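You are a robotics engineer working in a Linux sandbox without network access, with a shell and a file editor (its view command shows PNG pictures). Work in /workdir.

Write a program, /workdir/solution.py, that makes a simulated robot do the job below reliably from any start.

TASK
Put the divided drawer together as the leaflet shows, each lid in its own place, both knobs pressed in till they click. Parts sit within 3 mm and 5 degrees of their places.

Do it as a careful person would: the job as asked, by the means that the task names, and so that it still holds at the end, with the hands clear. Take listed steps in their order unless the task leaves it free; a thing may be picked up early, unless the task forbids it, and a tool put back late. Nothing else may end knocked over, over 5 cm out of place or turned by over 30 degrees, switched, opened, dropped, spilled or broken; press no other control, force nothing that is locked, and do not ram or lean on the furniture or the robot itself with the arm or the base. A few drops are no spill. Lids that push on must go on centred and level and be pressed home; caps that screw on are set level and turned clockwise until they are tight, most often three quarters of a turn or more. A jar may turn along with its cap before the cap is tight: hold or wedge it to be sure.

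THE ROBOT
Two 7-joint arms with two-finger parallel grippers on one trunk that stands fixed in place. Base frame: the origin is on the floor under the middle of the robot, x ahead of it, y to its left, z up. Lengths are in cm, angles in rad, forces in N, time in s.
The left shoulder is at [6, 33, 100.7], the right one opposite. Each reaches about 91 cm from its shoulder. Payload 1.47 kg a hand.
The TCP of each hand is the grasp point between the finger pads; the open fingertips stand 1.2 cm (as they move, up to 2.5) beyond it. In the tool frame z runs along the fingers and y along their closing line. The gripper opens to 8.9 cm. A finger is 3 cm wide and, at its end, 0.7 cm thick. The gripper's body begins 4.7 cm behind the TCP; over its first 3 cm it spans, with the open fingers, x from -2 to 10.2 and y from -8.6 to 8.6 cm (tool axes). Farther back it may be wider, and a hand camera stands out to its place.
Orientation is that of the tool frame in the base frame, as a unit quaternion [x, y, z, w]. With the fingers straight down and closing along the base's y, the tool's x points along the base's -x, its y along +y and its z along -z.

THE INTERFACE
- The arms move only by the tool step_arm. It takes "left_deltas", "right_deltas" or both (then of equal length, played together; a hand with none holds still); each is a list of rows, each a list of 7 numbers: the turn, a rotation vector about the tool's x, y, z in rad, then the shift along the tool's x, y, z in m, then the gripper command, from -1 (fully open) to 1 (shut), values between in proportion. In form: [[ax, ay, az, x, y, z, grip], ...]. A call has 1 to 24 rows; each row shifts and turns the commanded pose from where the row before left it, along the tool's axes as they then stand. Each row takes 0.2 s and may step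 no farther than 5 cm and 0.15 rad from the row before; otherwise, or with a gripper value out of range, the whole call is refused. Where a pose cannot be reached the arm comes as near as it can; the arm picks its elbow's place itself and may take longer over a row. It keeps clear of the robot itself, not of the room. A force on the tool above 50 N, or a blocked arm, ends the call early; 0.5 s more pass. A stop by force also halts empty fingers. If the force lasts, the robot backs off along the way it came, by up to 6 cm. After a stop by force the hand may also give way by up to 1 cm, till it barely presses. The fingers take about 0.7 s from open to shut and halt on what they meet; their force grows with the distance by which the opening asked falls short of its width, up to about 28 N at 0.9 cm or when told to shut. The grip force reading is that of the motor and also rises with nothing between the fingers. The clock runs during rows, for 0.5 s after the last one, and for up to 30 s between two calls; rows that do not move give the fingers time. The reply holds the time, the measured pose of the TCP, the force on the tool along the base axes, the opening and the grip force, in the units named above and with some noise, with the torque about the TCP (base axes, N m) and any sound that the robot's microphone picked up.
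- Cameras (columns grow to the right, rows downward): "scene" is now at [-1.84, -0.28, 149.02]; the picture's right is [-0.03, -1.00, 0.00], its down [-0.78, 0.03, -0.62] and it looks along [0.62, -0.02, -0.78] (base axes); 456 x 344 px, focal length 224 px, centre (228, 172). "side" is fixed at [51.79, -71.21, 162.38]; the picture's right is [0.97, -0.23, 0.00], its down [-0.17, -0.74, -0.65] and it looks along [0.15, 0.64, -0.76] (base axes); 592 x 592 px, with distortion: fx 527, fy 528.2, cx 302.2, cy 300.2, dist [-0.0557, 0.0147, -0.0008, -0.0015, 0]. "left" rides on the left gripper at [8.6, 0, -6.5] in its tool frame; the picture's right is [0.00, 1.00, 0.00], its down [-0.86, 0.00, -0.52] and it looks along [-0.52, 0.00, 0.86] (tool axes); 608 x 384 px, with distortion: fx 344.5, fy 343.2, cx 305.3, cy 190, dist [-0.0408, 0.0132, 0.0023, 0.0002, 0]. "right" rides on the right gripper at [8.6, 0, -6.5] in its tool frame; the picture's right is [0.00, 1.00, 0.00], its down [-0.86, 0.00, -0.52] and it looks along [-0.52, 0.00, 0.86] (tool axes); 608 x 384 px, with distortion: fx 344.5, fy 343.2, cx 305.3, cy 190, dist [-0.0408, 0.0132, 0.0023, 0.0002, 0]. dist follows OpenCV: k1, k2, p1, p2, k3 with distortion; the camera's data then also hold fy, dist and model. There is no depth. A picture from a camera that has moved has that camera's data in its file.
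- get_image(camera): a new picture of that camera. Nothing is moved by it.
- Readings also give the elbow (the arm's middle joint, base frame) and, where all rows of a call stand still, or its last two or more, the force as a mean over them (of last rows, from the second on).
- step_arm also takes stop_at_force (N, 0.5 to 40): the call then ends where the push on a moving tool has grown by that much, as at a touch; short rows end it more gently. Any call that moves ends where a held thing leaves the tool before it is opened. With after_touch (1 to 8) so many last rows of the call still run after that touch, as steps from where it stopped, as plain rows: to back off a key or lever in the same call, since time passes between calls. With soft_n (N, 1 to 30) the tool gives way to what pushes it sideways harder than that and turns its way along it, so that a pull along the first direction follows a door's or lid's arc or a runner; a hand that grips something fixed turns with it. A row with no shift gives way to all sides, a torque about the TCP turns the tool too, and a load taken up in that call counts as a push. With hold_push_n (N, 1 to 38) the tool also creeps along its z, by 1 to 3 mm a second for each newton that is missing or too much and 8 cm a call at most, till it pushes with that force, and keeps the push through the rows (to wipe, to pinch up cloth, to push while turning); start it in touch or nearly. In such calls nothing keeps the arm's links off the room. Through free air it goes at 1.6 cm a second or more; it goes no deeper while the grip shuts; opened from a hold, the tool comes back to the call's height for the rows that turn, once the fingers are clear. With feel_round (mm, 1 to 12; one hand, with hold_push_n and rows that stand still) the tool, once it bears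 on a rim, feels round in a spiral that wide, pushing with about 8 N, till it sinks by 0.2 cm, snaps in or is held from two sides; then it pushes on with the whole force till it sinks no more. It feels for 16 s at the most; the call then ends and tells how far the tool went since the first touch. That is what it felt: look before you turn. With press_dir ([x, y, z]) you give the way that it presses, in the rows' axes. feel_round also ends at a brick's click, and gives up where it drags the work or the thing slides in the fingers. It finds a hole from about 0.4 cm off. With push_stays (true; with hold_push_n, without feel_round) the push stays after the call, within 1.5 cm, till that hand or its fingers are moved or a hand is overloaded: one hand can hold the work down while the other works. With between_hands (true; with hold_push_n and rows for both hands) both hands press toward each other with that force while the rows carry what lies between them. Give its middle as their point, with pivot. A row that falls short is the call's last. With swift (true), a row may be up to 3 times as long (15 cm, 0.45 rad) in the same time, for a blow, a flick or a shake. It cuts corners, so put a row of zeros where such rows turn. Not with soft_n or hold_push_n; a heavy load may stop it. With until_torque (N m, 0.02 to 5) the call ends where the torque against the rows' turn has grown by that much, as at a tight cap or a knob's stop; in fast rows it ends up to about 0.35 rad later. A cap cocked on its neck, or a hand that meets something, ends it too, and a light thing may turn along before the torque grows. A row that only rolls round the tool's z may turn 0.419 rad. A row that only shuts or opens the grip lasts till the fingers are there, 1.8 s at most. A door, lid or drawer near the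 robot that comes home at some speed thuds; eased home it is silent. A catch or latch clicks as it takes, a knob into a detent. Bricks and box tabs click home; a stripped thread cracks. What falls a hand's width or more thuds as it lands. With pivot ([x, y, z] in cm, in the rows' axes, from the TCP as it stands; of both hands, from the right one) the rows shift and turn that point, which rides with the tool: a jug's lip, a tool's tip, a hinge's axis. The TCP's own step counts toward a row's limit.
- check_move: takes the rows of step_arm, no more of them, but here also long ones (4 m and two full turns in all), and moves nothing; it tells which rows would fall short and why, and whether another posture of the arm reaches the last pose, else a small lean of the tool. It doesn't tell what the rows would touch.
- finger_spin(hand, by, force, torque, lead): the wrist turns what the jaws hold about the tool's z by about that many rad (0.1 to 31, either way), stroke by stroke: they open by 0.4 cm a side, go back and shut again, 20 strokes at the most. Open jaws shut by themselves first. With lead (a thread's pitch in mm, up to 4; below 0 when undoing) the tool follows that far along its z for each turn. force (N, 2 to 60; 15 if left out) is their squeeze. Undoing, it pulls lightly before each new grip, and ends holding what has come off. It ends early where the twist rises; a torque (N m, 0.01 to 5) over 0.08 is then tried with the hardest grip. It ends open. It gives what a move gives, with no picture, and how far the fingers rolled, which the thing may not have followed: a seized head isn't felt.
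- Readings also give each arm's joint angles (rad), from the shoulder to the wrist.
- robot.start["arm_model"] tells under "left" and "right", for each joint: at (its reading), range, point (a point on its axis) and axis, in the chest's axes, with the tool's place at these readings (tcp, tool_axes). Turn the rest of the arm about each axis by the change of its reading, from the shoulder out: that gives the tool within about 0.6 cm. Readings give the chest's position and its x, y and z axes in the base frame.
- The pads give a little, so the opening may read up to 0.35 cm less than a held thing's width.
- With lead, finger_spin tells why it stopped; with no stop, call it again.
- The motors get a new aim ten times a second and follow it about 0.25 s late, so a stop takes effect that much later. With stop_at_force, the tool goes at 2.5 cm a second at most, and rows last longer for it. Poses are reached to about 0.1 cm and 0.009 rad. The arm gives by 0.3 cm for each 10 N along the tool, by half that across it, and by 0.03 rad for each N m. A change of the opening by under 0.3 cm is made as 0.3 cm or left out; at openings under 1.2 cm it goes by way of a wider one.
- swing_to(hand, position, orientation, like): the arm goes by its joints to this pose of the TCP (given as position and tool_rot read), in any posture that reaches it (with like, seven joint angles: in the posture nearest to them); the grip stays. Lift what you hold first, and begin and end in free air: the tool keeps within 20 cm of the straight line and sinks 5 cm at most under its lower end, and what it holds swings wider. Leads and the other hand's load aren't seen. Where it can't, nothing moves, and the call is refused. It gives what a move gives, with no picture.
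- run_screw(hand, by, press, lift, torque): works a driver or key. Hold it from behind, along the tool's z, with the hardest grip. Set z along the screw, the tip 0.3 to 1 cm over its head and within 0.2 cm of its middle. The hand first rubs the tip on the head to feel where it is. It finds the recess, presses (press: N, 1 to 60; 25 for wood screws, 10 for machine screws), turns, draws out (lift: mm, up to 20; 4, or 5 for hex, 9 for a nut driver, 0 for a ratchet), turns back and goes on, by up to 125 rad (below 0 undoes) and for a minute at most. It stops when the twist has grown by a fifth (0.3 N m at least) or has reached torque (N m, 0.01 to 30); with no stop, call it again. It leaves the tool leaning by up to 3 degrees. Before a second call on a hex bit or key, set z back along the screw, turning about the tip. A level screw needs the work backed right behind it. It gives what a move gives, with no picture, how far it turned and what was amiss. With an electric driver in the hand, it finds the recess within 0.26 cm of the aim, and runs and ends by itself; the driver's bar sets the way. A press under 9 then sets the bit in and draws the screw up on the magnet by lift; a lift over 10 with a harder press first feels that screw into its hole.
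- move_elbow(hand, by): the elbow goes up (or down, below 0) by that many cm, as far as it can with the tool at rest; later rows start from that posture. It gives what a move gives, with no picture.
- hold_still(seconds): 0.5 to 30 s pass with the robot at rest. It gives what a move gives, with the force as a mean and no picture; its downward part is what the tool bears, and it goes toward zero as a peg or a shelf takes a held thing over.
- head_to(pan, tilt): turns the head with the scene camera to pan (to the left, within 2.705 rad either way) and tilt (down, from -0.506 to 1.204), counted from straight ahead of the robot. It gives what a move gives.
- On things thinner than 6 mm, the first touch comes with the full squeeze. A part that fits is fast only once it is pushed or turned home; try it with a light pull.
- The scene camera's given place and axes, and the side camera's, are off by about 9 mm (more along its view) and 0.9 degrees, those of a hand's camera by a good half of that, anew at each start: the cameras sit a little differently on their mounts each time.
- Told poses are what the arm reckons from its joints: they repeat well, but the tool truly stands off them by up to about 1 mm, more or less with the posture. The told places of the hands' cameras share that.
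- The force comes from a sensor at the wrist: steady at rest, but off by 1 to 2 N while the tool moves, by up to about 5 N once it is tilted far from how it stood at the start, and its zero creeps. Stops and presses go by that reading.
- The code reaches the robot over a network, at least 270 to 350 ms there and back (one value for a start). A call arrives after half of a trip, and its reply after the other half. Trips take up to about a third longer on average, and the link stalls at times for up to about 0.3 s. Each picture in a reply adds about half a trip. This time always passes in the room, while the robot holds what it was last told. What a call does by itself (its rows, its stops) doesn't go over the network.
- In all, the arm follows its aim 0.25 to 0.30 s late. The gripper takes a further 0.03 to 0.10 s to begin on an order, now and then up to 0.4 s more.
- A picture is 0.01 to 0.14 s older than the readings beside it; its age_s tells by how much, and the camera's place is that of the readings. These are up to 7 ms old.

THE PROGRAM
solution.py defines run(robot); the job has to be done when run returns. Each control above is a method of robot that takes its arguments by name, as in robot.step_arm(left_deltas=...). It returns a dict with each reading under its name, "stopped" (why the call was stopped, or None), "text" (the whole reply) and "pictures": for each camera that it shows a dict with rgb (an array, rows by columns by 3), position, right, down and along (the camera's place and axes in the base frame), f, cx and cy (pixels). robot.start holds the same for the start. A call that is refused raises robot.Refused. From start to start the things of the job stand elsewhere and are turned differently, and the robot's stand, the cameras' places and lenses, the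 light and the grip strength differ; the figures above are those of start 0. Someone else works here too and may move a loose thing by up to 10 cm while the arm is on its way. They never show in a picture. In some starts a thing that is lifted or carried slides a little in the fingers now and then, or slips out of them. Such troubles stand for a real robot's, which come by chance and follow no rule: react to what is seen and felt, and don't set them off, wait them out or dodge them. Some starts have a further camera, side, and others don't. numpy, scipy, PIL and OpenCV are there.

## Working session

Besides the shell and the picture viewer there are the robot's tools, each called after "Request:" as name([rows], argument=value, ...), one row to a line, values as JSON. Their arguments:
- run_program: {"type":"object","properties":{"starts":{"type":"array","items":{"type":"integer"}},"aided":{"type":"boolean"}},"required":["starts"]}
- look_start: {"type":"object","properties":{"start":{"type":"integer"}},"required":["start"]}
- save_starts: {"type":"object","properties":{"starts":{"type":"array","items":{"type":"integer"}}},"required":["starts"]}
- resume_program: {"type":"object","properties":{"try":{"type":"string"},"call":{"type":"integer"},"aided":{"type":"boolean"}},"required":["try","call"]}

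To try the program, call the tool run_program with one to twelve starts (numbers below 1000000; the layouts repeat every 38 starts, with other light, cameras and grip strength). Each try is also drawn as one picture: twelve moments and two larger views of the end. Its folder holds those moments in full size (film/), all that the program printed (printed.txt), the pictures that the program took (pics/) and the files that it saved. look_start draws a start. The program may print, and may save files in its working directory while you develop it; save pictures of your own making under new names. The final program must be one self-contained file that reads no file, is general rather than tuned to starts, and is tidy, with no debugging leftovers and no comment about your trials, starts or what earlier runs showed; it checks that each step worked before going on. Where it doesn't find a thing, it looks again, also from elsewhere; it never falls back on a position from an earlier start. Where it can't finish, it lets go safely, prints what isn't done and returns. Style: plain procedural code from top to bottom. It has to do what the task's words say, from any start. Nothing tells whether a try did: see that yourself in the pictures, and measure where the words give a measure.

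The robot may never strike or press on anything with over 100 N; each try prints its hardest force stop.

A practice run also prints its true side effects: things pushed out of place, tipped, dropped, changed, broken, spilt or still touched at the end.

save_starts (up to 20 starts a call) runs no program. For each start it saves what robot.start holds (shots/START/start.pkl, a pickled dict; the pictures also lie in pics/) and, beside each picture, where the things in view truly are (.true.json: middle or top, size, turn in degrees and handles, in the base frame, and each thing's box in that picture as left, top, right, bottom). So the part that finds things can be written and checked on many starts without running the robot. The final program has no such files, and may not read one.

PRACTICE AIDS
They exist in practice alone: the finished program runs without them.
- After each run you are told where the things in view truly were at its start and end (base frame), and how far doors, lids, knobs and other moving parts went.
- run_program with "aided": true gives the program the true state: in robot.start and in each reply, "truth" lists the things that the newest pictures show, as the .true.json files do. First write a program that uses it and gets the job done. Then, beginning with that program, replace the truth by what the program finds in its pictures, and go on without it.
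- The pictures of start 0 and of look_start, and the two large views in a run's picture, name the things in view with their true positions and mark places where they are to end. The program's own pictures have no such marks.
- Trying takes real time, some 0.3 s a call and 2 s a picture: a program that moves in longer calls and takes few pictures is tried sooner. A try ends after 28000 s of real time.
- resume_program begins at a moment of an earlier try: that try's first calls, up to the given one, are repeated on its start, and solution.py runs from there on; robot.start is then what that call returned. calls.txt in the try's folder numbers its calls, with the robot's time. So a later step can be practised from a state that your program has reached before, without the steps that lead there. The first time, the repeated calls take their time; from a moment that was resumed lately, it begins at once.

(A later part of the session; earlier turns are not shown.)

```bash
cd /workdir; cat src/40_arms.py src/65_recovery.py
```

```text
# ---------------------------------------------------------------- the arms

HANDS = ("left", "right")
SHOULDERS = dict(left=np.array([6, 33, 100.7]), right=np.array([6, -33, 100.7]))
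POSTURE = [0.5, 0.1, -0.3, 1.7, 0, 1, 0]
STRAIGHT_ELBOW = 0.4
DOWN = turn(x=180)
OPEN = 8.86
CAMERA_LEAN = 31.15
TABLE = 74.0

job = types.SimpleNamespace()


class Setback(Exception):
    """A step went wrong; it may be tried again after a new look."""


def tool(hand):
    return pose(Rotation.from_quat(job.reading[hand + "_tool_rot"]).as_matrix(), job.reading[hand + "_position"])


def tools():
    return {hand: tool(hand) for hand in HANDS}


def opening(hand):
    return job.reading[hand + "_gripper_width"]


def force(hand):
    return np.array(job.reading.get(hand + "_mean force", job.reading[hand + "_ft_force"]))


def place(thing):
    return place_of(thing, tools())


def pointing(yaw=0.0, tilt=0.0):
    """The fingers point down, the camera stands toward `yaw`, and the tips swing toward it by `tilt`."""
    return turn(z=yaw) @ turn(y=-tilt) @ DOWN


def bearing(hand, point):
    offset = np.asarray(point) - SHOULDERS[hand]
    return np.degrees(np.arctan2(offset[1], offset[0]))


def facing(T):
    """The yaw of a tool pose, as `pointing` counts it."""
    return heading(T @ turn(z=90)) + 90


def roll(hand, T):
    """About how far the last joint stands from the middle of its range, in degrees."""
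    return wrap(facing(T) - bearing(hand, apply(T, [0, 0, -24.7])))


def reach_left(hand, T):
    """How much farther the arm could stretch at this pose of the tool, with its elbow still a little bent."""
    wrist = inverse(T)[:3] @ np.r_[SHOULDERS[hand], 1] - [0, 0, -24.7]
    span = np.hypot(np.hypot(wrist[0], wrist[1]) - 7.6, wrist[2])
    return min(64.3 - span, span - 14, (150 - abs(roll(hand, T))) / 3)


def gripper_at(width):
    key = round(2 * width) / 2
    if key not in job.grippers:
        job.grippers[key] = gripper_model(key)
    return job.grippers[key]


def gap(model, T, things):
    """About the least distance between a model at T and the things; below 0 they overlap."""
    least = 5.0
    for thing in things:
        other, relative = thing["model"], inverse(T) @ place(thing)
        for a, b, M in ((model, other, relative), (other, model, inverse(relative))):
            points = apply(M, np.r_[b["corners"], b["points"][::2]])
            points = points[((points > a["low"] - least) & (points < a["high"] + least)).all(1)]
            if len(points):
                least = min(least, -depth_inside(a["faces"], points).max())
    return least


def room(T, width, but=()):
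    """The gap between the gripper at T and the table or what stands on it."""
    model = gripper_at(width)
    standing = [thing for thing in job.things.values() if not chain(thing)[1] and all(thing is not b for b in but)]
    return min(gap(model, T, standing), apply(T, model["corners"])[:, 2].min() - TABLE)


def line(start, end, pace):
    count = int(np.ceil(max(distance(start, end) / pace, angle_between(start, end) / min(7.0, 6 * pace), 1e-6)))
    return [between(start, end, (k + 1) / count) for k in range(count)]


def play(hand, poses, rest=0, **options):
    """Leads the tool from where it is through the poses. Tells why it was stopped, if it was."""
    poses = [tool(hand)] + list(poses)
    twists = [to_twist(inverse(a) @ b) for a, b in zip(poses, poses[1:])] + [np.zeros(6)] * rest
    rows = [[*map(float, twist[3:]), *map(float, twist[:3] / 100), job.grips[hand]] for twist in twists]
    for first in range(0, len(rows), 24):
        job.reading = job.robot.step_arm(**{hand + "_deltas": rows[first:first + 24]}, **options)
        if job.reading["stopped"]:
            return job.reading["stopped"]
    return None


def move(hand, *targets, pace=3.5, rest=0, **options):
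    """Straight lines through the targets, `pace` cm a row."""
    starts = (tool(hand),) + targets
    return play(hand, [T for a, b in zip(starts, targets) for T in line(a, b, pace)], rest, **options)


def go(hand, *targets, **options):
    """A move through free air, which must arrive."""
    for _ in range(3):
        stopped = move(hand, *targets, **options)
        if stopped and (held_by(hand) or "left the tool" not in stopped):
            raise Setback(f"the {hand} arm was stopped: {stopped}")
        targets = targets if stopped else targets[-1:]
        if distance(tool(hand), targets[-1]) < 0.5 and angle_between(tool(hand), targets[-1]) < 1.5:
            return
    raise Setback(f"the {hand} arm does not get there")


def set_opening(hand, width):
    job.grips[hand] = float(np.clip(1 - 2 * width / OPEN, -1, 1))
    play(hand, [], rest=1)


def held_by(hand):
    return next((thing for thing in job.things.values() if thing["parent"] == hand), None)


def free_hands():
    return [hand for hand in HANDS if not held_by(hand)]


def lowest(hand, T):
    """The height of the lowest point of the gripper and what it holds, with the tool at T."""
    corners, thing = gripper_at(opening(hand))["corners"], held_by(hand)
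    if thing:
        corners = np.r_[corners, apply(thing["T"], thing["model"]["corners"])]
    return apply(T, corners)[:, 2].min()


def lifted(hand, T, height):
    """T raised until all hangs at least `height` over the table, and drawn in if the arm needs that."""
    T = shift(z=max(0, TABLE + height - lowest(hand, T))) @ T
    inward = (SHOULDERS[hand] - T[:3, 3]) * [1, 1, 0]
    for _ in range(12):
        if reach_left(hand, T) > 0.5 or np.linalg.norm(inward) < 45:
            break
        T = shift(*(inward / np.linalg.norm(inward))) @ T
    return T


def clear_of_leaflet(hand, poses):
    if "leaflet" not in job.things:
        return True
    leaflet, thing = [job.things["leaflet"]], held_by(hand)
    return all(gap(gripper_at(opening(hand)), T, leaflet) > 1 and (not thing or gap(thing["model"], T @ thing["T"], leaflet) > 1)
               for a, b in zip(poses, poses[1:]) for T in line(a, b, 3.0))


def travel(hand, target, height=10.0, rest=2):
    """Goes up, over everything on the table, and down to the target; the other arm makes way."""
    other = HANDS[hand == "left"]
    if job.busy == other:
        park(other)
    job.busy = hand
    start, end = lifted(hand, tool(hand), height), lifted(hand, target, height)
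    middle = between(start, end, 0.5)
    halfway = (roll(hand, start) + roll(hand, end)) / 2
    if abs(halfway - roll(hand, middle)) > 60:
        middle = pose(pointing(bearing(hand, middle[:3, 3]) + halfway)[:3, :3], middle[:3, 3])
    middle = lifted(hand, middle, height)
    for back in (0, 6, 12, 20):
        way = [start, shift(x=-back) @ middle, end]
        if clear_of_leaflet(hand, way):
            break
    way = [T for T in way if distance(T, tool(hand)) > 0.3 or angle_between(T, tool(hand)) > 2]
    if distance(end, target) < 1.5:
        return go(hand, *way, target, rest=rest)
    if way:
        go(hand, *way)
    go(hand, target, pace=1.2, rest=rest, stop_at_force=10)


def parking(hand):
    return shift(32, 1.3 * SHOULDERS[hand][1], 106) @ pointing()


def park(hand):
    """Takes the arm out of the other one's way. A held part is kept over the table."""
    job.busy, bent = hand, job.reading[hand + "_joint angles"][3] > STRAIGHT_ELBOW
    if held_by(hand) and bent:
        x, y, _ = job.things[hand + " rack"]["T"][:3, 3]
        travel(hand, lifted(hand, shift(x - 9, y + SHOULDERS[hand][1] / 4, TABLE) @ pointing(), 10), rest=0)
    else:
        if bent:
            travel(hand, parking(hand), rest=0)
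        unwind(hand)
    job.busy = None


def unwind(hand):
    """From any posture to the parking place, with the elbow up and the last joint in the middle of its range."""
    T = parking(hand)
    if tool(hand)[2, 3] < T[2, 3] - 1:
        move(hand, shift(z=T[2, 3] - tool(hand)[2, 3]) @ tool(hand))
    for _ in range(2):
        try:
            job.reading = job.robot.swing_to(hand=hand, position=T[:3, 3].tolist(), like=POSTURE,
                                             orientation=Rotation.from_matrix(T[:3, :3]).as_quat().tolist())
            return
        except job.robot.Refused:
            move(hand, pose(tool(hand)[:3, :3], T[:3, 3]))
    side = np.sign(job.reading[hand + "_joint angles"][6] * SHOULDERS[hand][1])
    go(hand, pose(pointing(90 * side)[:3, :3], T[:3, 3]), T)


# ---------------------------------------------------------------- looking

def look(hand):
    """A picture from the hand's camera, made ready for fitting.

    The camera's pose is told more finely than the tool's, so the tool's is worked out from it.
    """
    picture = job.robot.get_image(camera=hand)["pictures"][hand]
    fingers = body("fingers", gripper_at(opening(hand))["fingers"], np.eye(4), hand)
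    view = make_view(picture, job.mounts[hand], tools(), hand, [fingers])
    job.offsets[hand].append(to_twist(inverse(tool(hand) @ CAMERA_MOUNT) @ view["told"]))
    view["hands"][hand] = view["told"] @ inverse(CAMERA_MOUNT @ from_twist(np.mean(job.offsets[hand], 0)))
    return view


def viewpoint(hand, target, away, yaw=0.0, lean=0.0):
    """A tool pose whose camera looks down at the target from `away` cm, leaning toward the arm if need be.

    With `lean` above 0 the camera looks toward its own side, below 0 toward the fingers' side.
    """
    axis = apply(turn(z=bearing(hand, target)), [0, -1, 0])
    for extra in (0, 8, -8, 16, -16, 24, -24, 32, 40, 48):
        T = turn(*(extra * axis)) @ pointing(yaw, CAMERA_LEAN + lean)
        camera = T @ CAMERA_MOUNT
        T = shift(*(np.asarray(target) - away * camera[:3, 2] - camera[:3, 3])) @ T
        if reach_left(hand, T) > 1 and room(T, opening(hand)) > 2:
            return T
    return None


def look_at(hand, target, away, yaw=0.0, lean=0.0):
    """A list of one view, or an empty list if the camera cannot get there."""
    T = viewpoint(hand, target, away, yaw, lean)
    if T is None:
        return []
    travel(hand, T)
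    return [look(hand)]


def refine(views, targets, free, reaches=(6, 3, 2)):
    """Fits the free bodies; each view may be off by as much as the arm's readings are."""
    errors = [(view["error"], [0.02] * 3 + [0.04] * 3) for view in views[:-1]]
    return fit(views, targets, list(job.things.values()), list(free) + errors, reaches)


# ---------------------------------------------------------------- finding what has fallen
# A fallen part may lie any way on anything. A guess at how it lies is a row of six numbers:
# x, y, the height of its lowest corner over the table, and its yaw, pitch and roll.

DIRECTIONS = 12


def fresh_edges(view, known):
    """For each direction, a sharp and a blunt map of the edges that no known thing accounts for."""
    (gx, gy), covered = view["slopes"], covered_mask(view, []) > 0
    pixels, normals = (np.vstack(part) for part in zip(*[edge_points(view, thing, known)[1:] for thing in known]))
    columns, rows = np.round(pixels).astype(int).T
    sharp, blunt = [], []
    for angle in np.arange(DIRECTIONS) * np.pi / DIRECTIONS:
        c, s = np.cos(angle), np.sin(angle)
        across, lengthwise = np.linalg.norm(gx * c + gy * s, axis=2), np.linalg.norm(gx * s - gy * c, axis=2)
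        crest = across >= cv2.dilate(across, stroke_kernel(c, s, 1))
        old = np.zeros_like(across)
        old[rows, columns] = np.abs(normals @ [c, s]) > 0.9
        edges = np.clip((across - 2 * lengthwise) / (4 * view["noise"]) - 0.3, 0, 1) * crest
        edges = cv2.dilate(edges * (1 - 0.75 * cv2.dilate(old, np.ones((5, 5)))), stroke_kernel(c, s, 1))
        edges = cv2.filter2D(edges, -1, stroke_kernel(-s, c, 4) / stroke_kernel(-s, c, 4).sum())
        for maps, reach in ((sharp, 2), (blunt, 9)):
            spread = np.max([cv2.dilate(edges, stroke_kernel(c, s, k)) * (1 - k / (reach + 1)) for k in range(reach)], 0)
            maps.append(np.pad(np.where(covered, 0.25, spread)[3:-3, 3:-3], 3, constant_values=0.25))
    return np.array(sharp), np.array(blunt)


def stroke_kernel(dx, dy, reach):
    kernel = np.zeros((2 * reach + 1, 2 * reach + 1), np.uint8)
    for k in np.arange(-reach, reach + 0.1, 0.5):
        kernel[reach + round(k * dy), reach + round(k * dx)] = 1
    return kernel


def bounds_of(model):
    """The middle and the half sizes of the model's main block."""
    corners = np.vstack(model["pieces"][:model.get("main")])
    return (corners.max(0) + corners.min(0)) / 2, (corners.max(0) - corners.min(0)) / 2


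def guessed_poses(guesses, half):
    axes = Rotation.from_euler("ZYX", guesses[:, 3:], degrees=True).as_matrix()
    return axes, np.c_[guesses[:, :2], TABLE + np.abs(guesses[:, 2]) + np.abs(axes[:, 2]) @ half]


def outline_scores(views, maps, half, axes, middles):
    """How well the edges of a block with these half sizes lie on the maps' edges, at each of many poses."""
    kinds = [(axis, np.insert(signs, axis, 0)) for axis in np.flatnonzero(half > 1) for signs in itertools.product((-1, 1), repeat=2)]
    signs = np.array([sign for _, sign in kinds])
    points = np.array([(sign + np.outer(np.linspace(-0.85, 0.85, 6), np.eye(3)[axis])) * half for axis, sign in kinds])
    weights, total, count = np.array([half[axis] ** 0.3 for axis, _ in kinds]), 0, 0
    for view, edges in zip(views, maps):
        back = inverse(camera_of(view))
        turned, centres = back[:3, :3] @ axes, apply(back, middles)
        pixels = project(view, points.reshape(-1, 3) @ turned.transpose(0, 2, 1) + centres[:, None]).reshape(-1, *points.shape[:2], 2)
        along = pixels[:, :, -1] - pixels[:, :, 0]
        direction = np.round(np.arctan2(along[..., 0], -along[..., 1]) * DIRECTIONS / np.pi).astype(int) % DIRECTIONS
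        pixels = np.clip(pixels + 0.5, 0, np.array(edges.shape[:0:-1]) - 1).astype(int)
        eyes = -(centres[:, None] @ turned)
        seen = (eyes * signs > half * np.abs(signs)).any(2) * weights
        total += (edges[direction[..., None], pixels[..., 1], pixels[..., 0]].mean(2) * seen).sum(1)
        count += seen.sum(1)
    return total / count


def likely_poses(views, known, half, last, radius):
    """Poses of a block that fell near the pose `last`, found by improving many random guesses."""
    random = np.random.default_rng(int(job.reading["time_s"]))
    sharp, blunt = zip(*[fresh_edges(view, known) for view in views])

    def scores(guesses, maps):
        return np.concatenate([outline_scores(views, maps, half, *guessed_poses(part, half))
                               for part in np.array_split(guesses, len(guesses) // 2000 + 1)])

    count = 100000
    guesses = random.normal([*last[:2, 3], 0, heading(last), 0, 0], [radius, radius, 3.5, 4 * radius, 12, 0], (count, 6))
    guesses[:, 5] = random.uniform(-90, 90, count)
    on_table, flat = random.random((2, count)) < 0.4
    guesses[on_table, 2] = guesses[flat, 4] = 0
    guesses[flat, 5] = 90 * (random.random(flat.sum()) < 0.7)
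    best = scores(guesses, blunt)
    for keep, rounds, maps, pace in ((4000, 12, blunt, 1.0), (800, 40, blunt, 0.6), (150, 120, sharp, 0.3)):
        guesses = guesses[np.argsort(-best)[:keep]]
        best = scores(guesses, maps)
        for _ in range(rounds):
            steps = pace * random.standard_t(3, guesses.shape) * [3, 0.6, 1, 2, 5, 14] * (random.random(guesses.shape) < 0.4)
            yaws = np.radians(guesses[:, 3:4])
            steps[:, :2] = steps[:, :2] * np.cos(yaws) + steps[:, 1::-1] * [-1, 1] * np.sin(yaws)
            new = scores(guesses + steps, maps)
            guesses, best = guesses + steps * (new > best)[:, None], np.maximum(new, best)
    found = []
    for k in np.argsort(-best):
        T = pose(*[part[0] for part in guessed_poses(guesses[k:k + 1], half)])
        if len(found) < 6 and all(distance(T, other) > 0.7 for _, other in found):
            found.append((best[k], T))
    return found
```

```bash
cd /workdir; cat src/10_geometry.py src/20_models.py; cat dev/hook.py dev/r0.py dev/build.sh dev/r7.py
```

```text
"""Puts the divided drawer together as its leaflet shows.

Every part is known by a solid model. The hand cameras are calibrated on the racks, and the
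models' edges are fitted to their pictures to find the parts on the table, in the fingers and in
the drawer. The joints are then closed by touch, and each is checked before the next step.
Lengths are in cm; poses are 4 x 4 matrices in the base frame unless said otherwise.
"""
import itertools
import types

import cv2
import numpy as np
from scipy.spatial import ConvexHull
from scipy.spatial.transform import Rotation


# ---------------------------------------------------------------- poses

def rotation(vector):
    angle = np.linalg.norm(vector)
    if angle < 1e-12:
        return np.eye(3)
    x, y, z = np.asarray(vector) / angle
    k = np.array([[0, -z, y], [z, 0, -x], [-y, x, 0]])
    return np.eye(3) + np.sin(angle) * k + (1 - np.cos(angle)) * k @ k


def rotation_vector(matrix):
    return Rotation.from_matrix(matrix[:3, :3]).as_rotvec()


def pose(matrix, position):
    result = np.eye(4)
    result[:3, :3] = matrix
    result[:3, 3] = position
    return result


def shift(x=0.0, y=0.0, z=0.0):
    return pose(np.eye(3), [x, y, z])


def turn(x=0.0, y=0.0, z=0.0):
    """The turn by a rotation vector given in degrees."""
    return pose(rotation(np.radians([x, y, z])), 0)


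def inverse(T):
    return pose(T[:3, :3].T, -T[:3, :3].T @ T[:3, 3])


def apply(T, points):
    return np.asarray(points, float) @ T[:3, :3].T + T[:3, 3]


def from_twist(twist):
    return pose(rotation(twist[3:]), twist[:3])


def to_twist(T):
    return np.r_[T[:3, 3], rotation_vector(T)]


def heading(T):
    return np.degrees(np.arctan2(T[1, 0], T[0, 0]))


def wrap(angle, period=360.0):
    return (angle + period / 2) % period - period / 2


def distance(A, B):
    return np.linalg.norm(A[:3, 3] - B[:3, 3])


def angle_between(A, B):
    return np.degrees(np.linalg.norm(rotation_vector(inverse(A) @ B)))


def between(A, B, share):
    return pose(A[:3, :3] @ rotation(share * rotation_vector(inverse(A) @ B)),
                A[:3, 3] + share * (B[:3, 3] - A[:3, 3]))


# ---------------------------------------------------------------- solids made of convex pieces

MOST_FACES = 14


def box(xs, ys, zs):
    return np.array(list(itertools.product(xs, ys, zs)), float)


def faces_of(corners):
    """Rows (normal, offset) that are negative inside the piece, padded to one length."""
    faces = []
    for face in ConvexHull(corners).equations:
        if not any(np.abs(face - other).max() < 1e-5 for other in faces):
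            faces.append(face)
    return np.array(faces + [[0, 0, 0, -1e3]] * (MOST_FACES - len(faces)))


def depth_inside(faces, points):
    """How far each point lies inside the union of the pieces; below zero, about how far outside."""
    return -(faces[..., :3] @ points.T + faces[..., 3:]).max(1).min(0)


def solid(pieces, spacing=0.22, plain=()):
    """The pieces' faces, and points with tangents along the true edges of their union.

    Pieces in `plain` hide things and stand in the way, but give no edges.
    """
    faces = np.array([faces_of(piece) for piece in list(pieces) + list(plain)])
    points, tangents, edges = [np.zeros((0, 3))], [np.zeros((0, 3))], [np.zeros(0, int)]
    ring = np.radians(np.arange(3, 360, 10))
    for corners, own in zip(pieces, faces):
        touching = np.abs(corners @ own[:, :3].T + own[:, 3]) < 1e-5
        for i, j in itertools.combinations(range(len(corners)), 2):
            length = np.linalg.norm(corners[j] - corners[i])
            if (touching[i] & touching[j]).sum() < 2 or length < 0.29:
                continue
            tangent = (corners[j] - corners[i]) / length
            count = max(2, int(round(length / spacing)))
            along = corners[i] + np.outer(np.linspace(0.13, length - 0.13, count), tangent)
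            normal = own[touching[i] & touching[j]][0, :3]
            around = 0.02 * (np.outer(np.cos(ring), normal) + np.outer(np.sin(ring), np.cross(tangent, normal)))
            filled = (depth_inside(faces, (along[:, None] + around).reshape(-1, 3)) > 0).reshape(count, -1).sum(1)
            along = along[(np.abs(filled - 18) > 2) & (filled < 34)]
            points.append(along)
            tangents.append(np.tile(tangent, (len(along), 1)))
            edges.append(np.full(len(along), len(edges)))
    points, tangents, edges = np.vstack(points), np.vstack(tangents), np.concatenate(edges)
    _, first = np.unique(np.round(points, 2) + 0.0, axis=0, return_index=True)
    first.sort()
    corners = np.vstack(list(pieces) + list(plain))
    return dict(pieces=list(pieces) + list(plain), faces=faces, points=points[first], tangents=tangents[first],
                edges=edges[first], corners=corners, low=corners.min(0), high=corners.max(0))


# ---------------------------------------------------------------- the parts
# A board's frame has x along it, y across it and z up from the middle of its foot. The drawer's
# frame is the bottom's: x from the front to the back, y to the left, z up from the table.

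PITCH = 5.2
INNER_WIDTH, INNER_DEPTH = 25.4, 15.0
FLOOR, WALL_TOP, DIVIDER_HEIGHT = 1.0, 7.0, 4.0
WALL, FRONT_WALL, DIVIDER = 1.1, 1.8, 0.6
GROOVE, GROOVE_DEPTH = 0.7, 0.4
BOTTOM_HALF = (8.05, 13.15)
MIDDLE = -0.55
COLUMNS = PITCH * np.array([-1.5, -0.5, 0.5, 1.5])
ROWS = PITCH * np.array([-0.5, 0.5])
TAIL_TOP = 6.1
HOLE_HEIGHT = 3.85
LID_HALF, LID_PLUG, LID_TOP, PEG_TOP, PEG = 2.55, 0.7, 1.1, 2.6, 1.3
KNOB, KNOB_END, KNOB_COLLAR, KNOB_TIP = 2.6, -0.7, 1.8, 3.0


def lands(start, end, cuts, width):
    """The stretches between cuts of the given width."""
    marks = [start] + [c + s * width / 2 for c in cuts for s in (-1, 1)] + [end]
    return list(zip(marks[::2], marks[1::2]))


def prism(outline, zs):
    return np.array([(x, y, z) for x, y in outline for z in zs], float)


def upright(outline, ys):
    return np.array([(x, y, z) for x, z in outline for y in ys], float)


def dovetail(root, length, neck, tip, z_full, z_end, chamfer=0.12):
    """A sliding tail whose end at z_end is chamfered; length is signed along x."""
    sign, up = np.sign(length), np.sign(z_end - z_full)
    full = [(root, -neck / 2), (root, neck / 2), (root + length, -tip / 2), (root + length, tip / 2)]
    small = [(x - sign * chamfer * (x != root), y - np.sign(y) * chamfer) for x, y in full]
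    return [prism(full, (z_full, z_end - 0.3 * up)), np.r_[prism(full, [z_end - 0.3 * up]), prism(small, [z_end])]]


def bottom_model():
    x, y = BOTTOM_HALF
    tongue = np.r_[box((-x, x), (-y + 0.15, y - 0.15), (0.5, FLOOR)), box((-x, x), (-y, y), (0.6, FLOOR - 0.1))]
    return solid([box((-x, x), (-y + 0.5, y - 0.5), (0, 0.5)), tongue])


def side_model(inward):
    """x counts from the middle of the drawer's inside; the grooves open toward y = inward."""
    front, rear, slot = -INNER_DEPTH / 2, 9.8, INNER_DEPTH / 2 + WALL / 2
    outer, face = -WALL / 2, WALL / 2
    deep, shallow, zs = face - 0.53, face - GROOVE_DEPTH, (FLOOR + 0.04, WALL_TOP)
    pieces = [box((front, rear), (outer, deep), (0, WALL_TOP)), box((front, rear), (deep, face), (0, 0.46)),
              prism([(slot + 0.5, deep), (slot + 0.34, face), (rear, face), (rear, deep)], zs),
              prism([(slot - 0.5, deep), (slot - 0.34, face), (ROWS[1] + GROOVE / 2, face),
                     (ROWS[1] + GROOVE / 2, deep)], zs)]
    pieces += [box(xs, (deep, face), zs) for xs in lands(front, rear, ROWS, GROOVE)[:2]]
    pieces += [box((x - GROOVE / 2, x + GROOVE / 2), (deep, shallow), zs) for x in ROWS]
    pieces += dovetail(front, -0.9, 0.6, 1.0, FLOOR, TAIL_TOP)
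    return solid([piece * [1, inward, 1] for piece in pieces])


def back_model():
    half, zs, floor = INNER_WIDTH / 2 - 0.03, (0, WALL_TOP - FLOOR), WALL / 2 - GROOVE_DEPTH
    pieces = [box((-half, half), (-WALL / 2, floor), zs)]
    pieces += [box(xs, (floor, WALL / 2), zs) for xs in lands(-half, half, COLUMNS, GROOVE)]
    for sign in (-1, 1):
        pieces += dovetail(sign * half, sign * 0.53, 0.6, 0.88, zs[1], 0)
    return solid(pieces)


def front_model():
    half, slot, face = 14.88, (INNER_WIDTH + WALL) / 2, FRONT_WALL / 2
    deep, floor, stop = face - 0.93, face - GROOVE_DEPTH, TAIL_TOP + 0.05
    inner = COLUMNS[-1] + GROOVE / 2
    pieces = [box((-half, half), (-face, deep), (0, WALL_TOP)), box((-inner, inner), (deep, floor), (0, WALL_TOP)),
              box((-inner, inner), (floor, face), (0, FLOOR))]
    pieces += [box(xs, (floor, face), (FLOOR, WALL_TOP)) for xs in lands(-half, half, COLUMNS, GROOVE)[1:-1]]
    for sign in (-1, 1):
        ends = [prism([(inner, deep), (inner, face), (slot - 0.35, face), (slot - 0.56, deep)], (0, stop)),
                prism([(half, deep), (half, face), (slot + 0.35, face), (slot + 0.56, deep)], (0, stop)),
                box((inner, half), (deep, face), (stop, WALL_TOP))]
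        pieces += [piece * [sign, 1, 1] for piece in ends]
    return solid(pieces)


def divider_model(length, cuts, slots_up):
    c, top, middle, half = 0.15, DIVIDER_HEIGHT, DIVIDER_HEIGHT / 2 - 0.05, length / 2
    outlines = [[(-half + c, 0), (half - c, 0), (half, c), (half, middle), (-half, middle), (-half, c)]]
    outlines += [[(a, middle), (b, middle), (b, top - c), (b - c, top), (a + c, top), (a, top - c)]
                 for a, b in lands(-half, half, cuts, GROOVE)]
    if not slots_up:
        outlines = [[(x, top - z) for x, z in outline] for outline in outlines]
    return solid([upright(outline, (-DIVIDER / 2, DIVIDER / 2)) for outline in outlines])


def round_piece(radii, zs):
    around = np.radians(np.arange(0, 360, 30))
    return np.array([(r * np.cos(a), r * np.sin(a), z) for r, z in zip(radii, zs) for a in around])


def lid_model():
    square = (-LID_HALF, LID_HALF)
    plug = np.r_[box((-2.0, 2.0), (-2.0, 2.0), [0]), box((-2.2, 2.2), (-2.2, 2.2), (0.25, LID_PLUG))]
    return solid([box(square, square, (LID_PLUG, LID_TOP))],
                 plain=[plug, round_piece((PEG / 2, PEG / 2), (LID_TOP, PEG_TOP))])


def rack_model(slots, half):
    """slots: (y, thickness) of the boards, which stand on the plate between blocks."""
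    low, high = min(slots)[0] - 2.15, max(slots)[0] + 2.15
    marks = [low] + sorted(y + s * (t / 2 + 0.05) for y, t in slots for s in (-1, 1)) + [high]
    blocks = [box((s * (half - 1.8), s * half), ys, (0.4, 2.0)) for s in (-1, 1) for ys in zip(marks[::2], marks[1::2])]
    return solid([box((-half, half), (low, high), (0, 0.4))] + blocks)


def knob_model():
    """Turned about x, which points along the peg from the middle of the head. It is seen by its silhouette."""
    profile = np.array([(KNOB_END, 0.9), (-0.58, 1.15), (-0.35, KNOB / 2), (0.37, KNOB / 2), (0.93, 0.72), (1.15, 0.68),
                        (KNOB_COLLAR, 0.88), (KNOB_COLLAR + 0.01, 0.39), (KNOB_TIP - 0.2, 0.39), (KNOB_TIP, 0.27)])
    pairs = list(zip(profile, profile[1:]))
    model = solid([], plain=[apply(turn(y=90), round_piece((a[1], b[1]), (a[0], b[0]))) for a, b in pairs])
    ring = np.radians(np.arange(0, 360, 5))
    ring = np.c_[np.ones(len(ring)), np.cos(ring), np.sin(ring)]
    rings = [(a + share * (b - a), (b - a) / np.linalg.norm(b - a)) for a, b in pairs for share in (0.15, 0.5, 0.85)]
    model["points"] = np.vstack([ring * [x, r, r] for (x, r), _ in rings])
    model["normals"] = np.vstack([ring * [-dr, dx, dx] for _, (dx, dr) in rings])
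    model["edges"] = np.arange(len(model["points"])) // (3 * len(ring))
    return model


def holder_model():
    return solid([box((0, 1.85), (-4.52, 4.52), (0, 4.65)), box((1.85, 3.52), (-4.52, 4.52), (0, 0.9))])


def leaflet_model():
    return solid([apply(turn(y=30), box((0, 0.05), (-21, 21), (0, 29.7)))], plain=[box((0.3, 17), (-21, 21), (-3, 0))])


def fingertip(opening):
    """How far the fingertips stand beyond the TCP."""
    return np.sqrt(5.5 ** 2 - (opening / 2 - 0.9) ** 2) - 3.0


def gripper_model(opening):
    """In the tool's frame. Its points cover the surface, to measure the room around it."""
    tip, y = fingertip(opening), opening / 2
    pad = np.r_[box((-1.55, 1.55), (y, y + 0.75), [tip]), box((-1.55, 1.55), (y, y + 1.3), [tip - 3.7])]
    knuckle = np.r_[box((-2, 2), (y + 0.1, y + 1.6), [tip - 3.7]), box((-2, 2), (y + 0.1, y + 3.6), [tip - 6]),
                    box((-2, 2), (0, y + 4.1), [-7.5])]
    trunk = [box((-4, 4), (-6.5, 6.5), (-16, -7.5)), box((4, 10.4), (-4.8, 4.8), (-12, -4.7)),
             box((-5.5, 5.5), (-5.5, 5.5), (-30, -16))]
    fingers = [piece * [1, sign, 1] for piece in (pad, knuckle) for sign in (-1, 1)]
    model = solid([], plain=fingers + trunk)
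    model["fingers"] = solid([], plain=[piece + [0.15, 0, 0.1] for piece in fingers])
    model["points"] = np.unique([a + share * (b - a) for piece in model["pieces"]
                                 for a, b in itertools.combinations(piece, 2) for share in (0, 0.5, 1)], axis=0)
    return model


# ---- development hooks (not part of the final program)
import pickle, time, os
np.set_printoptions(precision=3, suppress=True, linewidth=200)
def tw(T):
    t = to_twist(T); return np.r_[t[:3], np.degrees(t[3:])]
DEV = dict(calls=0, t0=time.process_time())
def note(*a):
    print(f"[{DEV['calls']}]", *[round(float(x), 3) if isinstance(x, (float, np.floating)) else np.array(x) if isinstance(x, list) else x for x in a], file=DEV.get('out') or open('log.txt', 'a'))
class Counting:
    def __init__(s, r): s._r = r; s.start = r.start; s.Refused = r.Refused
    def __getattr__(s, n):
        f = getattr(s._r, n)
        def g(**k):
            DEV['calls'] += 1
            r = f(**k)
            if r.get('stopped'): note('STOP', n, r['stopped'][:150])
            t = r.get('text', '')
            for h in HANDS:
                if (h + '_deltas' in k or k.get('hand') == h) and h + '_elbow' in r:
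                    print(DEV['calls'], n, h, np.round(r[h + '_position']), np.round(r[h + '_joint angles'], 2), np.round(r[h + '_elbow']), file=open('joints.txt', 'a'))
            for l in t.split('\n'):
                if 'out of reach' in l or 'sound' in l.lower() or 'click' in l.lower() or 'thud' in l.lower() or 'heard' in l.lower(): note('SOUND', l[:200])
            return r
        return g
def things_state():
    return {n: (t['T'].copy(), t['parent']['name'] if isinstance(t['parent'], dict) else t['parent']) for n, t in job.things.items()}
_look = look
def dump_view(v):
    pickle.dump(dict(hand=v['hand'], told=v['told'], hands=v['hands'], mount=v['mount']['T'], error=v['error']['T'], opening=v['opening'], things=things_state()), open(f"view{v['n']:03d}.pkl", 'wb'))
def look(hand):
    v = _look(hand); v['n'] = DEV['calls']; v['opening'] = opening(hand)
    dump_view(v)
    return v
_refine = refine
def refine(views, *a, **k):
    r = _refine(views, *a, **k)
    for v in views:
        if 'n' in v: dump_view(v)
    return r
def checkpoint(name):
    d = {k: v for k, v in job.__dict__.items() if k not in ('robot', 'reading', 'models', 'grippers')}
    pickle.dump((DEV['calls'], d), open(f'ck_{name}.pkl', 'wb')); note('CHECKPOINT', name, 'cpu', time.process_time() - DEV['t0'], 'robot time', job.reading['time_s'])
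def restore(robot, path):
    begin(robot)
    n, d = pickle.load(open(path, 'rb')); job.__dict__.update(d); DEV['calls'] = n
    for t in job.things.values():
        if 'rack' not in t['name']: t['model'] = model_for(t['name'])
def show(*names):
    for n, t in job.things.items():
        if not names or n in names: note('   ', n, tw(place(t)), round(t.get('support', -1), 2))

_begin = begin
def begin(robot):
    _begin(robot if isinstance(robot, Counting) or not hasattr(robot, 'step_arm') else Counting(robot))

#!/bin/bash
# dev/build.sh tail.py  -> solution.py with dev hooks
cd /workdir; cat src/*.py dev/hook.py "$@" > solution.py; python3 -c "import ast;ast.parse(open('solution.py').read())"
def run(robot):
    restore(Counting(robot), '/workdir/runs/018_start20/ck_s12.pkl')
    try:
        knob = job.things['right knob']; holder = job.things['holder']; bottom = job.things['bottom']
        c = apply(place(knob), [-1, 0, 0])
        park('right'); park('left')
        for n, y in (('left knob', 2.6), ('right knob', -2.6)): job.things[n]['T'] = shift(-0.15, y, 2.93) @ turn(y=-6)
        for lean in (-45, -58):
            look_at('right', apply(place(job.things['front']), [0, -0.9, 4]), 24, 170, lean)
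        park('right')
        knob['home'] = shift(MIDDLE - 9.3, -5.2, HOLE_HEIGHT)
        grasp = pinch(KNOB, [KNOB_HEAD - 0.1, 0, 0], 0, 12) @ shift(z=1.1)
        take('right', knob, grasp)
        note('in hand', tw(knob['T']))
        park('right')
        goal = seat(knob['home'], ['front'])
        block = seat(shift(MIDDLE + 8.6, -5.2, 0), ['back']) @ pinch(OPEN, [1.55 + 0.2, 0, 3.5])
        travel('left', shift(x=1) @ block); go('left', block, pace=0.3, rest=3)
        job.busy = None
        keep = knob['T']
        sight('right', goal @ inverse(knob['T']), apply(goal, [[1, 0, 3.3]]))
        note('in hand', tw(knob['T']))
        knob['T'] = keep
        goal = seat(knob['home'], ['front'])
        target, inward = goal @ inverse(knob["T"]), goal[:3, 0]
        travel('right', shift(*(-1.9 * inward)) @ target, CLEAR, rest=3)
        go('right', shift(*(-1.4 * inward)) @ target, pace=0.2, rest=3)
        checkpoint('knob')
        free, free2 = load('right'), load('left')
        for _ in range(16):
            nudge('right', 0.2 * inward, rest=3)
            push = load('right') - free
            note("  knob", tw(inverse(goal) @ place(knob)), push, 'L', (load('left') - free2)[:3], tool('left')[:3, 3])
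            if 'heard' in job.reading['text']: note(job.reading['text'], list(job.reading))
            if abs(push[0]) > 16: break
        look('right')
        nudge('right', -0.3 * inward, rest=3); note("  back", tw(inverse(goal) @ place(knob)), load('right') - free)
        let_go('right', bottom)
        nudge('left', [1, 0, 0]); nudge('left', [0, 0, 6], pace=1)
        park('left')
        look_at('right', goal[:3, 3], 17, 0, 10)
        checkpoint('k2')
        knob['T'] = knob['home']
        refine([look('right')], drawer_parts(), drawer_play(), (12, 8, 5, 3))
        press_knob('right', knob)
        look_at('right', goal[:3, 3], 17, 0, 10)
    except Setback as e:
        note('SETBACK', e); print('setback', e)
```

```bash
cd /workdir; cat src/50_survey.py; grep -n "^def " src/30_vision.py; cat dev/ed.py dev/l.sh
```

```text
# ---------------------------------------------------------------- finding things

RACKS = dict(left=(6.9, [("left side", -9.5, 0), ("long divider 1", -5, 0), ("long divider 2", -0.5, 0),
                         ("back", 4, 180), ("front", 9, 0)]),
             right=(6.05, [("right side", 9, 0)] + [(f"short divider {k + 1}", 4.5 - 4.5 * k, 0) for k in range(4)]))
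RACK_FLOOR = 0.6
KNOBS = ("left knob", "right knob")
LID_COLOURS = {"walnut lid": (0.45, 0.7), "maple lid": (0.05, 1.7), "cherry lid": (1.4, 1.0)}
ON_TABLE = [1.0, 1.0, 0.03, 0.1, 0.1, 5.0]


def make_models():
    models = {"bottom": bottom_model(), "left side": side_model(-1), "right side": side_model(1),
              "back": back_model(), "front": front_model(), "lid": lid_model(), "knob": knob_model(),
              "long divider": divider_model(26.1, COLUMNS, True), "short divider": divider_model(15.7, ROWS, False),
              "holder": holder_model(), "leaflet": leaflet_model()}
    models["lid"]["main"] = models["holder"]["main"] = 1
    return models


def model_for(name):
    return next(model for kind, model in job.models.items() if kind in name)


def add(name, T, parent=None, model=None):
    job.things[name] = body(name, model or model_for(name), T, parent)
    return job.things[name]


def riders(thing):
    return [other for other in job.things.values() if other["parent"] is thing]


def others(*things):
    return [other for other in job.things.values() if all(other is not thing for thing in things)]


def thickness(model):
    return model["high"][1] - model["low"][1]


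def rack_outlines(boards):
    return [(points, tangents, inside[:1]) for points, tangents, inside in
            (face_outline(board["model"], board["T"], 7) for board in boards)]


def find_rack(hand):
    """Finds the rack on the hand's side by the tops of its boards, in a view that shows them whole."""
    half, slots = RACKS[hand]
    rack = add(hand + " rack", np.eye(4), model=rack_model([(y, thickness(model_for(name))) for name, y, _ in slots], half))
    boards = [add(name, shift(0, y, RACK_FLOOR) @ turn(z=yaw), rack) for name, y, yaw in slots]
    for x, y in ((60, 32), (72, 32), (45, 32), (62, 50), (62, 15)):
        target = np.array([x, np.sign(SHOULDERS[hand][1]) * y, TABLE])
        for _ in range(3):
            rack["T"] = np.eye(4)
            spots = np.vstack([around(target, 26, TABLE + error, 0.3) for error in (-1.3, 0, 1.3)])
            found = [(view, *best) for view in look_at(hand, target, 46, lean=4)
                     for best in search(view, rack_outlines(boards), spots, np.arange(-6, 7, 1.5))]
            note("rack", hand, target, *[(f[1], tw(f[2])) for f in found])
            if not found or found[0][1] < 0.6:
                break
            view, score, rack["T"] = found[0]
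            if (np.abs(rack["T"][:2, 3] - target[:2]) < [4, 10]).all() and score > 0.7:
                refine([view], boards, [(rack, [1, 1, 1, 0.5, 0.5, 2])], (5, 3))
                note("  fitted", tw(rack["T"]), [board["support"] for board in boards])
                return
            target = np.r_[rack["T"][:2, 3], TABLE]
    raise Setback(f"the {hand} rack was not found")


def find_leaflet():
    """The leaflet stands behind the racks, where the arms have to keep clear of it."""
    middle = np.mean([job.things[hand + " rack"]["T"][:3, 3] for hand in HANDS], 0)
    model = job.models["leaflet"]
    if job.busy:
        park(job.busy)
    outline = (model["points"][::12], model["tangents"][::12], np.zeros((0, 3)))
    spots = grid(middle[0] + np.array([6, 32]), middle[1] + np.array([-22, 22]), TABLE, 0.5)
    for pan, tilt in ((0, 0.75), (0.15, 0.6), (-0.15, 0.85)):
        job.reading = job.robot.head_to(pan=pan, tilt=tilt)
        picture = job.robot.get_image(camera="scene")["pictures"]["scene"]
        view = make_view(picture, body("mount", None, np.eye(4)), tools())
        for _, T in search(view, [outline], spots, np.arange(-24, 25, 3), count=3):
            leaflet = body("leaflet", model, T)
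            fit([view], [leaflet], [leaflet], [(leaflet, [1, 1, 1, 0.5, 0.5, 2])], (4, 3))
            note("leaflet", _, tw(leaflet["T"]), leaflet["support"])
            if leaflet["support"] > 0.5:
                add("leaflet", leaflet["T"])
                return
    raise Setback("the leaflet was not found")


def measure_leaflet():
    """A hand's camera places the leaflet's foot more truly than the head's."""
    leaflet = job.things["leaflet"]
    foot, model = level(leaflet["T"], TABLE), leaflet["model"]
    low = np.flatnonzero(model["points"][:, 2] < 9)[::6]
    outline = (model["points"][low], model["tangents"][low], np.zeros((0, 3)))
    for view in look_at(nearer_hand(foot[:3, 3]), apply(foot, [-3, 0, 0]), 44):
        for score, T in search(view, [outline], around(foot[:3, 3], 5, TABLE, 0.2), heading(foot) + np.arange(-3, 3.1, 0.75)):
            note("leaflet foot", score, tw(inverse(leaflet["T"]) @ T))
            if score > 0.75:
                leaflet["T"] = T


def calibrate_with(hand, views, view):
    """Adds a view of the hand's rack to those that its camera's mount is fitted to, if it agrees with them."""
    mount, rack = job.mounts[hand], job.things[hand + " rack"]
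    boards, tries = riders(rack), []
    spots, yaws = around(rack["T"][:3, 3], 2.4, rack["T"][2, 3], 0.12), heading(rack["T"]) + np.arange(-1.5, 2, 1)
    for _, T in [(0, rack["T"])] + search(view, rack_outlines(boards), spots, yaws, count=4, apart=0.4):
        view["error"]["T"] = inverse(view["told"]) @ rack["T"] @ inverse(T) @ view["told"]
        fit([view], boards, boards, [(view["error"], [1.0] * 6)], (6, 4, 3))
        tries.append((np.mean([board["support"] for board in boards]), view["error"]["T"]))
    view["support"], view["error"]["T"] = max(tries, key=lambda entry: entry[0])
    note("cal", hand, [t[0] for t in tries], tw(view["error"]["T"]))
    if view["support"] > max([0.6] + [0.82 * other["support"] for other in views]):
        views.append(view)
        rack["rest"] = shift(*rack["T"][:2, 3], TABLE) @ turn(z=heading(rack["T"]))
        free = [(mount, [0.5] * 6), (rack, [2, 2, 0.05, 0.05, 0.05, 2])]
        fit(views, boards, boards, free + [(view["error"], [0.03] * 6) for view in views], (3, 2))


def calibrate(hand):
    """Finds how the camera truly sits on the hand, from views of its rack from several sides."""
    target, views = apply(job.things[hand + " rack"]["T"], [0, 0, 3]), []
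    for away, yaw, lean, aside in ((30, 0, 0, 0), (28, 75, -15, 0), (26, 0, -20, 12), (27, -75, -15, 0), (27, 10, 15, -12),
                                   (28, -10, 5, 12), (26, 45, -5, -4), (32, -20, -10, 0)):
        for view in look_at(hand, target + [0, aside, 0], away, bearing(hand, target) + yaw, lean):
            calibrate_with(hand, views, view)
        if len(views) == 6:
            break
    note("mount", hand, tw(job.mounts[hand]["T"]), job.mounts[hand]["spread"], tw(job.things[hand + " rack"]["T"]))
    note("  errors", np.abs([tw(view["error"]["T"]) for view in views]).max(0))
    if len(views) < 3:
        raise Setback(f"the {hand} camera could not be calibrated")
    del job.mounts[hand]["rest"]


def surroundings(view, thing):
    """The pixels of a ring on the table round the thing, as far as they are in sight."""
    low, high = thing["model"]["low"] - 1.5, thing["model"]["high"] + 1.5
    ring = grid((low[0], high[0]), (low[1], high[1]), 0, 0.4)
    ring = ring[((ring[:, :2] < low[:2] + 0.7) | (ring[:, :2] > high[:2] - 0.7)).any(1)]
    pixels = pixels_of(view, apply(thing["T"], ring))
    return pixels[sample(1 - covered_mask(view, others(thing)), pixels) > 0.5]


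def lid_colour(view, lid, mat):
    """How red and how light the lid is against the mat's pixels."""
    plate = pixels_of(view, apply(lid["T"], box((-1.8, 1.8), (-1.8, 0, 1.8), [LID_TOP])))
    red, green, _ = np.median(sample(view["rgb"], plate), 0) / np.median(sample(view["rgb"], mat), 0)
    return np.array([2.5 * (red - green), green])


def spot_things(view, kind, centre, radius, but=None):
    """Things of a kind that lie on the mat near `centre`, besides those already known; the best first."""
    model, found = model_for(kind), []
    yaws = dict(lid=np.arange(0, 90, 7.5), bottom=np.arange(-90, 90, 2.0), holder=np.arange(-6, 7, 3.0))[kind]
    spots = around(centre, radius, TABLE, 0.25)
    for score, T in search(view, [face_outline(model)], spots, yaws, others(but), 4 if kind == "lid" else 2):
        thing = body(kind, model, T)
        if score > 0.55:
            fit([view], [thing], [thing] + others(but), [(thing, ON_TABLE)], (5, 3, 2))
            ring = surroundings(view, thing)
            mat = ring[sample(wood_mask(view), ring) < 0.5] if len(ring) else ring
            note("spot", kind, round(score, 2), tw(thing["T"]), round(thing["support"], 2), thing["seen"], len(mat), len(ring))
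            bare = 0.2 if kind != "lid" and thing["support"] > 0.8 else 0.65
            if score > 0.7 and thing["support"] > 0.6 and len(mat) > bare * len(ring) + 10:
                thing["colour"] = lid_colour(view, thing, mat)
                found.append(thing)
    return found


def spot_loose(view, centre, radius):
    """Adds the bottom, the knobs' holder and the lids that the view shows and that are not yet known."""
    for kind in ("bottom", "holder"):
        if kind not in job.things:
            job.things.update({kind: thing for thing in spot_things(view, kind, centre, radius)[:1]})
    for lid in spot_things(view, "lid", centre, radius) if len(lids()) < 3 else []:
        job.things[f"lid {len(lids())}"] = lid


def lids():
    return [thing for name, thing in job.things.items() if "lid" in name]


def name_lids():
    """Gives the three woods to the lids that match them best."""
    found = [job.things.pop(name) for name in list(job.things) if "lid" in name]
    note("colours", *[lid["colour"] for lid in found])
    best = min(itertools.permutations(found, 3), key=lambda order: sum(
        np.sum((lid["colour"] - colour) ** 2) for lid, colour in zip(order, LID_COLOURS.values())))
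    for lid, name in zip(best, LID_COLOURS):
        lid["name"], job.things[name] = name, lid


def nearer_hand(point):
    return min(HANDS, key=lambda hand: np.linalg.norm(np.asarray(point) - SHOULDERS[hand]) + 20 * bool(held_by(hand)))


def table_views():
    """Looks over the table, a part at a time: yields each view and the point that it is aimed at."""
    left, right = (job.things[hand + " rack"]["T"][:3, 3] for hand in HANDS)
    middle = (left + right) / 2
    targets = [right + [-10, 0, 0], right + [2, -18, 0], right + [2, 16, 0], middle + [-2, 0, 0], middle + [-12, 8, 0],
               middle + [10, 6, 0], left + [-12, 0, 0], left + [0, 16, 0], right + [14, 0, 0]]
    for away, yaw in ((42, 0), (34, 50)):
        for target in targets:
            hand = nearer_hand(target)
            for view in look_at(hand, target, away, yaw):
                yield view, target


def find_loose_parts():
    for view, target in table_views():
        spot_loose(view, target, 22)
        if "bottom" in job.things and "holder" in job.things and len(lids()) >= 3:
            for name, y in zip(KNOBS, (2.6, -2.6)):
                add(name, shift(-1.94, y, 2.74) @ turn(y=-6), job.things["holder"])
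            return name_lids()
    raise Setback("the bottom, the knobs' holder or a lid was not found")


7:def body(name, model, T, parent=None):
11:def chain(thing):
20:def place_of(thing, hands=None):
28:def make_view(picture, mount, hands, hand=None, hiding=()):
45:def camera_of(view):
49:def seen_place(view, thing):
56:def project(view, points):
68:def in_picture(view, pixels, margin=3):
73:def sample(image, pixels):
80:def crosses(faces, eye, points):
90:def hidden(view, points, things):
103:def edge_points(view, thing, things, step=4.0):
124:def edge_strength(view, pixels, normals):
132:def find_edges(view, pixels, normals, reach):
147:def match(view, targets, things, reach):
168:def match_rows(entry, columns):
187:def fit(views, targets, things, free, reaches=(6, 3, 2)):
227:def grid(xs, ys, z, step):
232:def around(point, radius, z, step):
236:def pixels_of(view, points):
240:def wood_mask(view, pale=2.5):
248:def covered_mask(view, things):
260:def face_outline(model, T=np.eye(4), count=12):
275:def search(view, outlines, spots, yaws, known=(), count=1, apart=3.0):
def sub(p, pairs):
    p='/workdir/src/'+[f for f in __import__('os').listdir('/workdir/src') if f.startswith(str(p))][0]
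    s=open(p).read()
    for a,b in pairs:
        if isinstance(a,tuple):
            assert s.count(a[0])==1,(p,a[0],s.count(a[0]))
            i=s.index(a[0]); j=s.index(a[1],i) if a[1] else len(s); s=s[:i]+b+s[j:]
        else:
            assert s.count(a)==1,(p,a,s.count(a))
            s=s.replace(a,b)
    open(p,'w').write(s)
#!/bin/bash
# dev/l.sh RUN [from-pattern]
f=$(ls -d /workdir/runs/$1* | head -1)/log.txt
sed -n "/${2:-.}/,\$p" $f | grep -v "spot\|cal \|as much as was asked" | sed 's/  */ /g; s/\[ /[/g' | cut -c1-170
```

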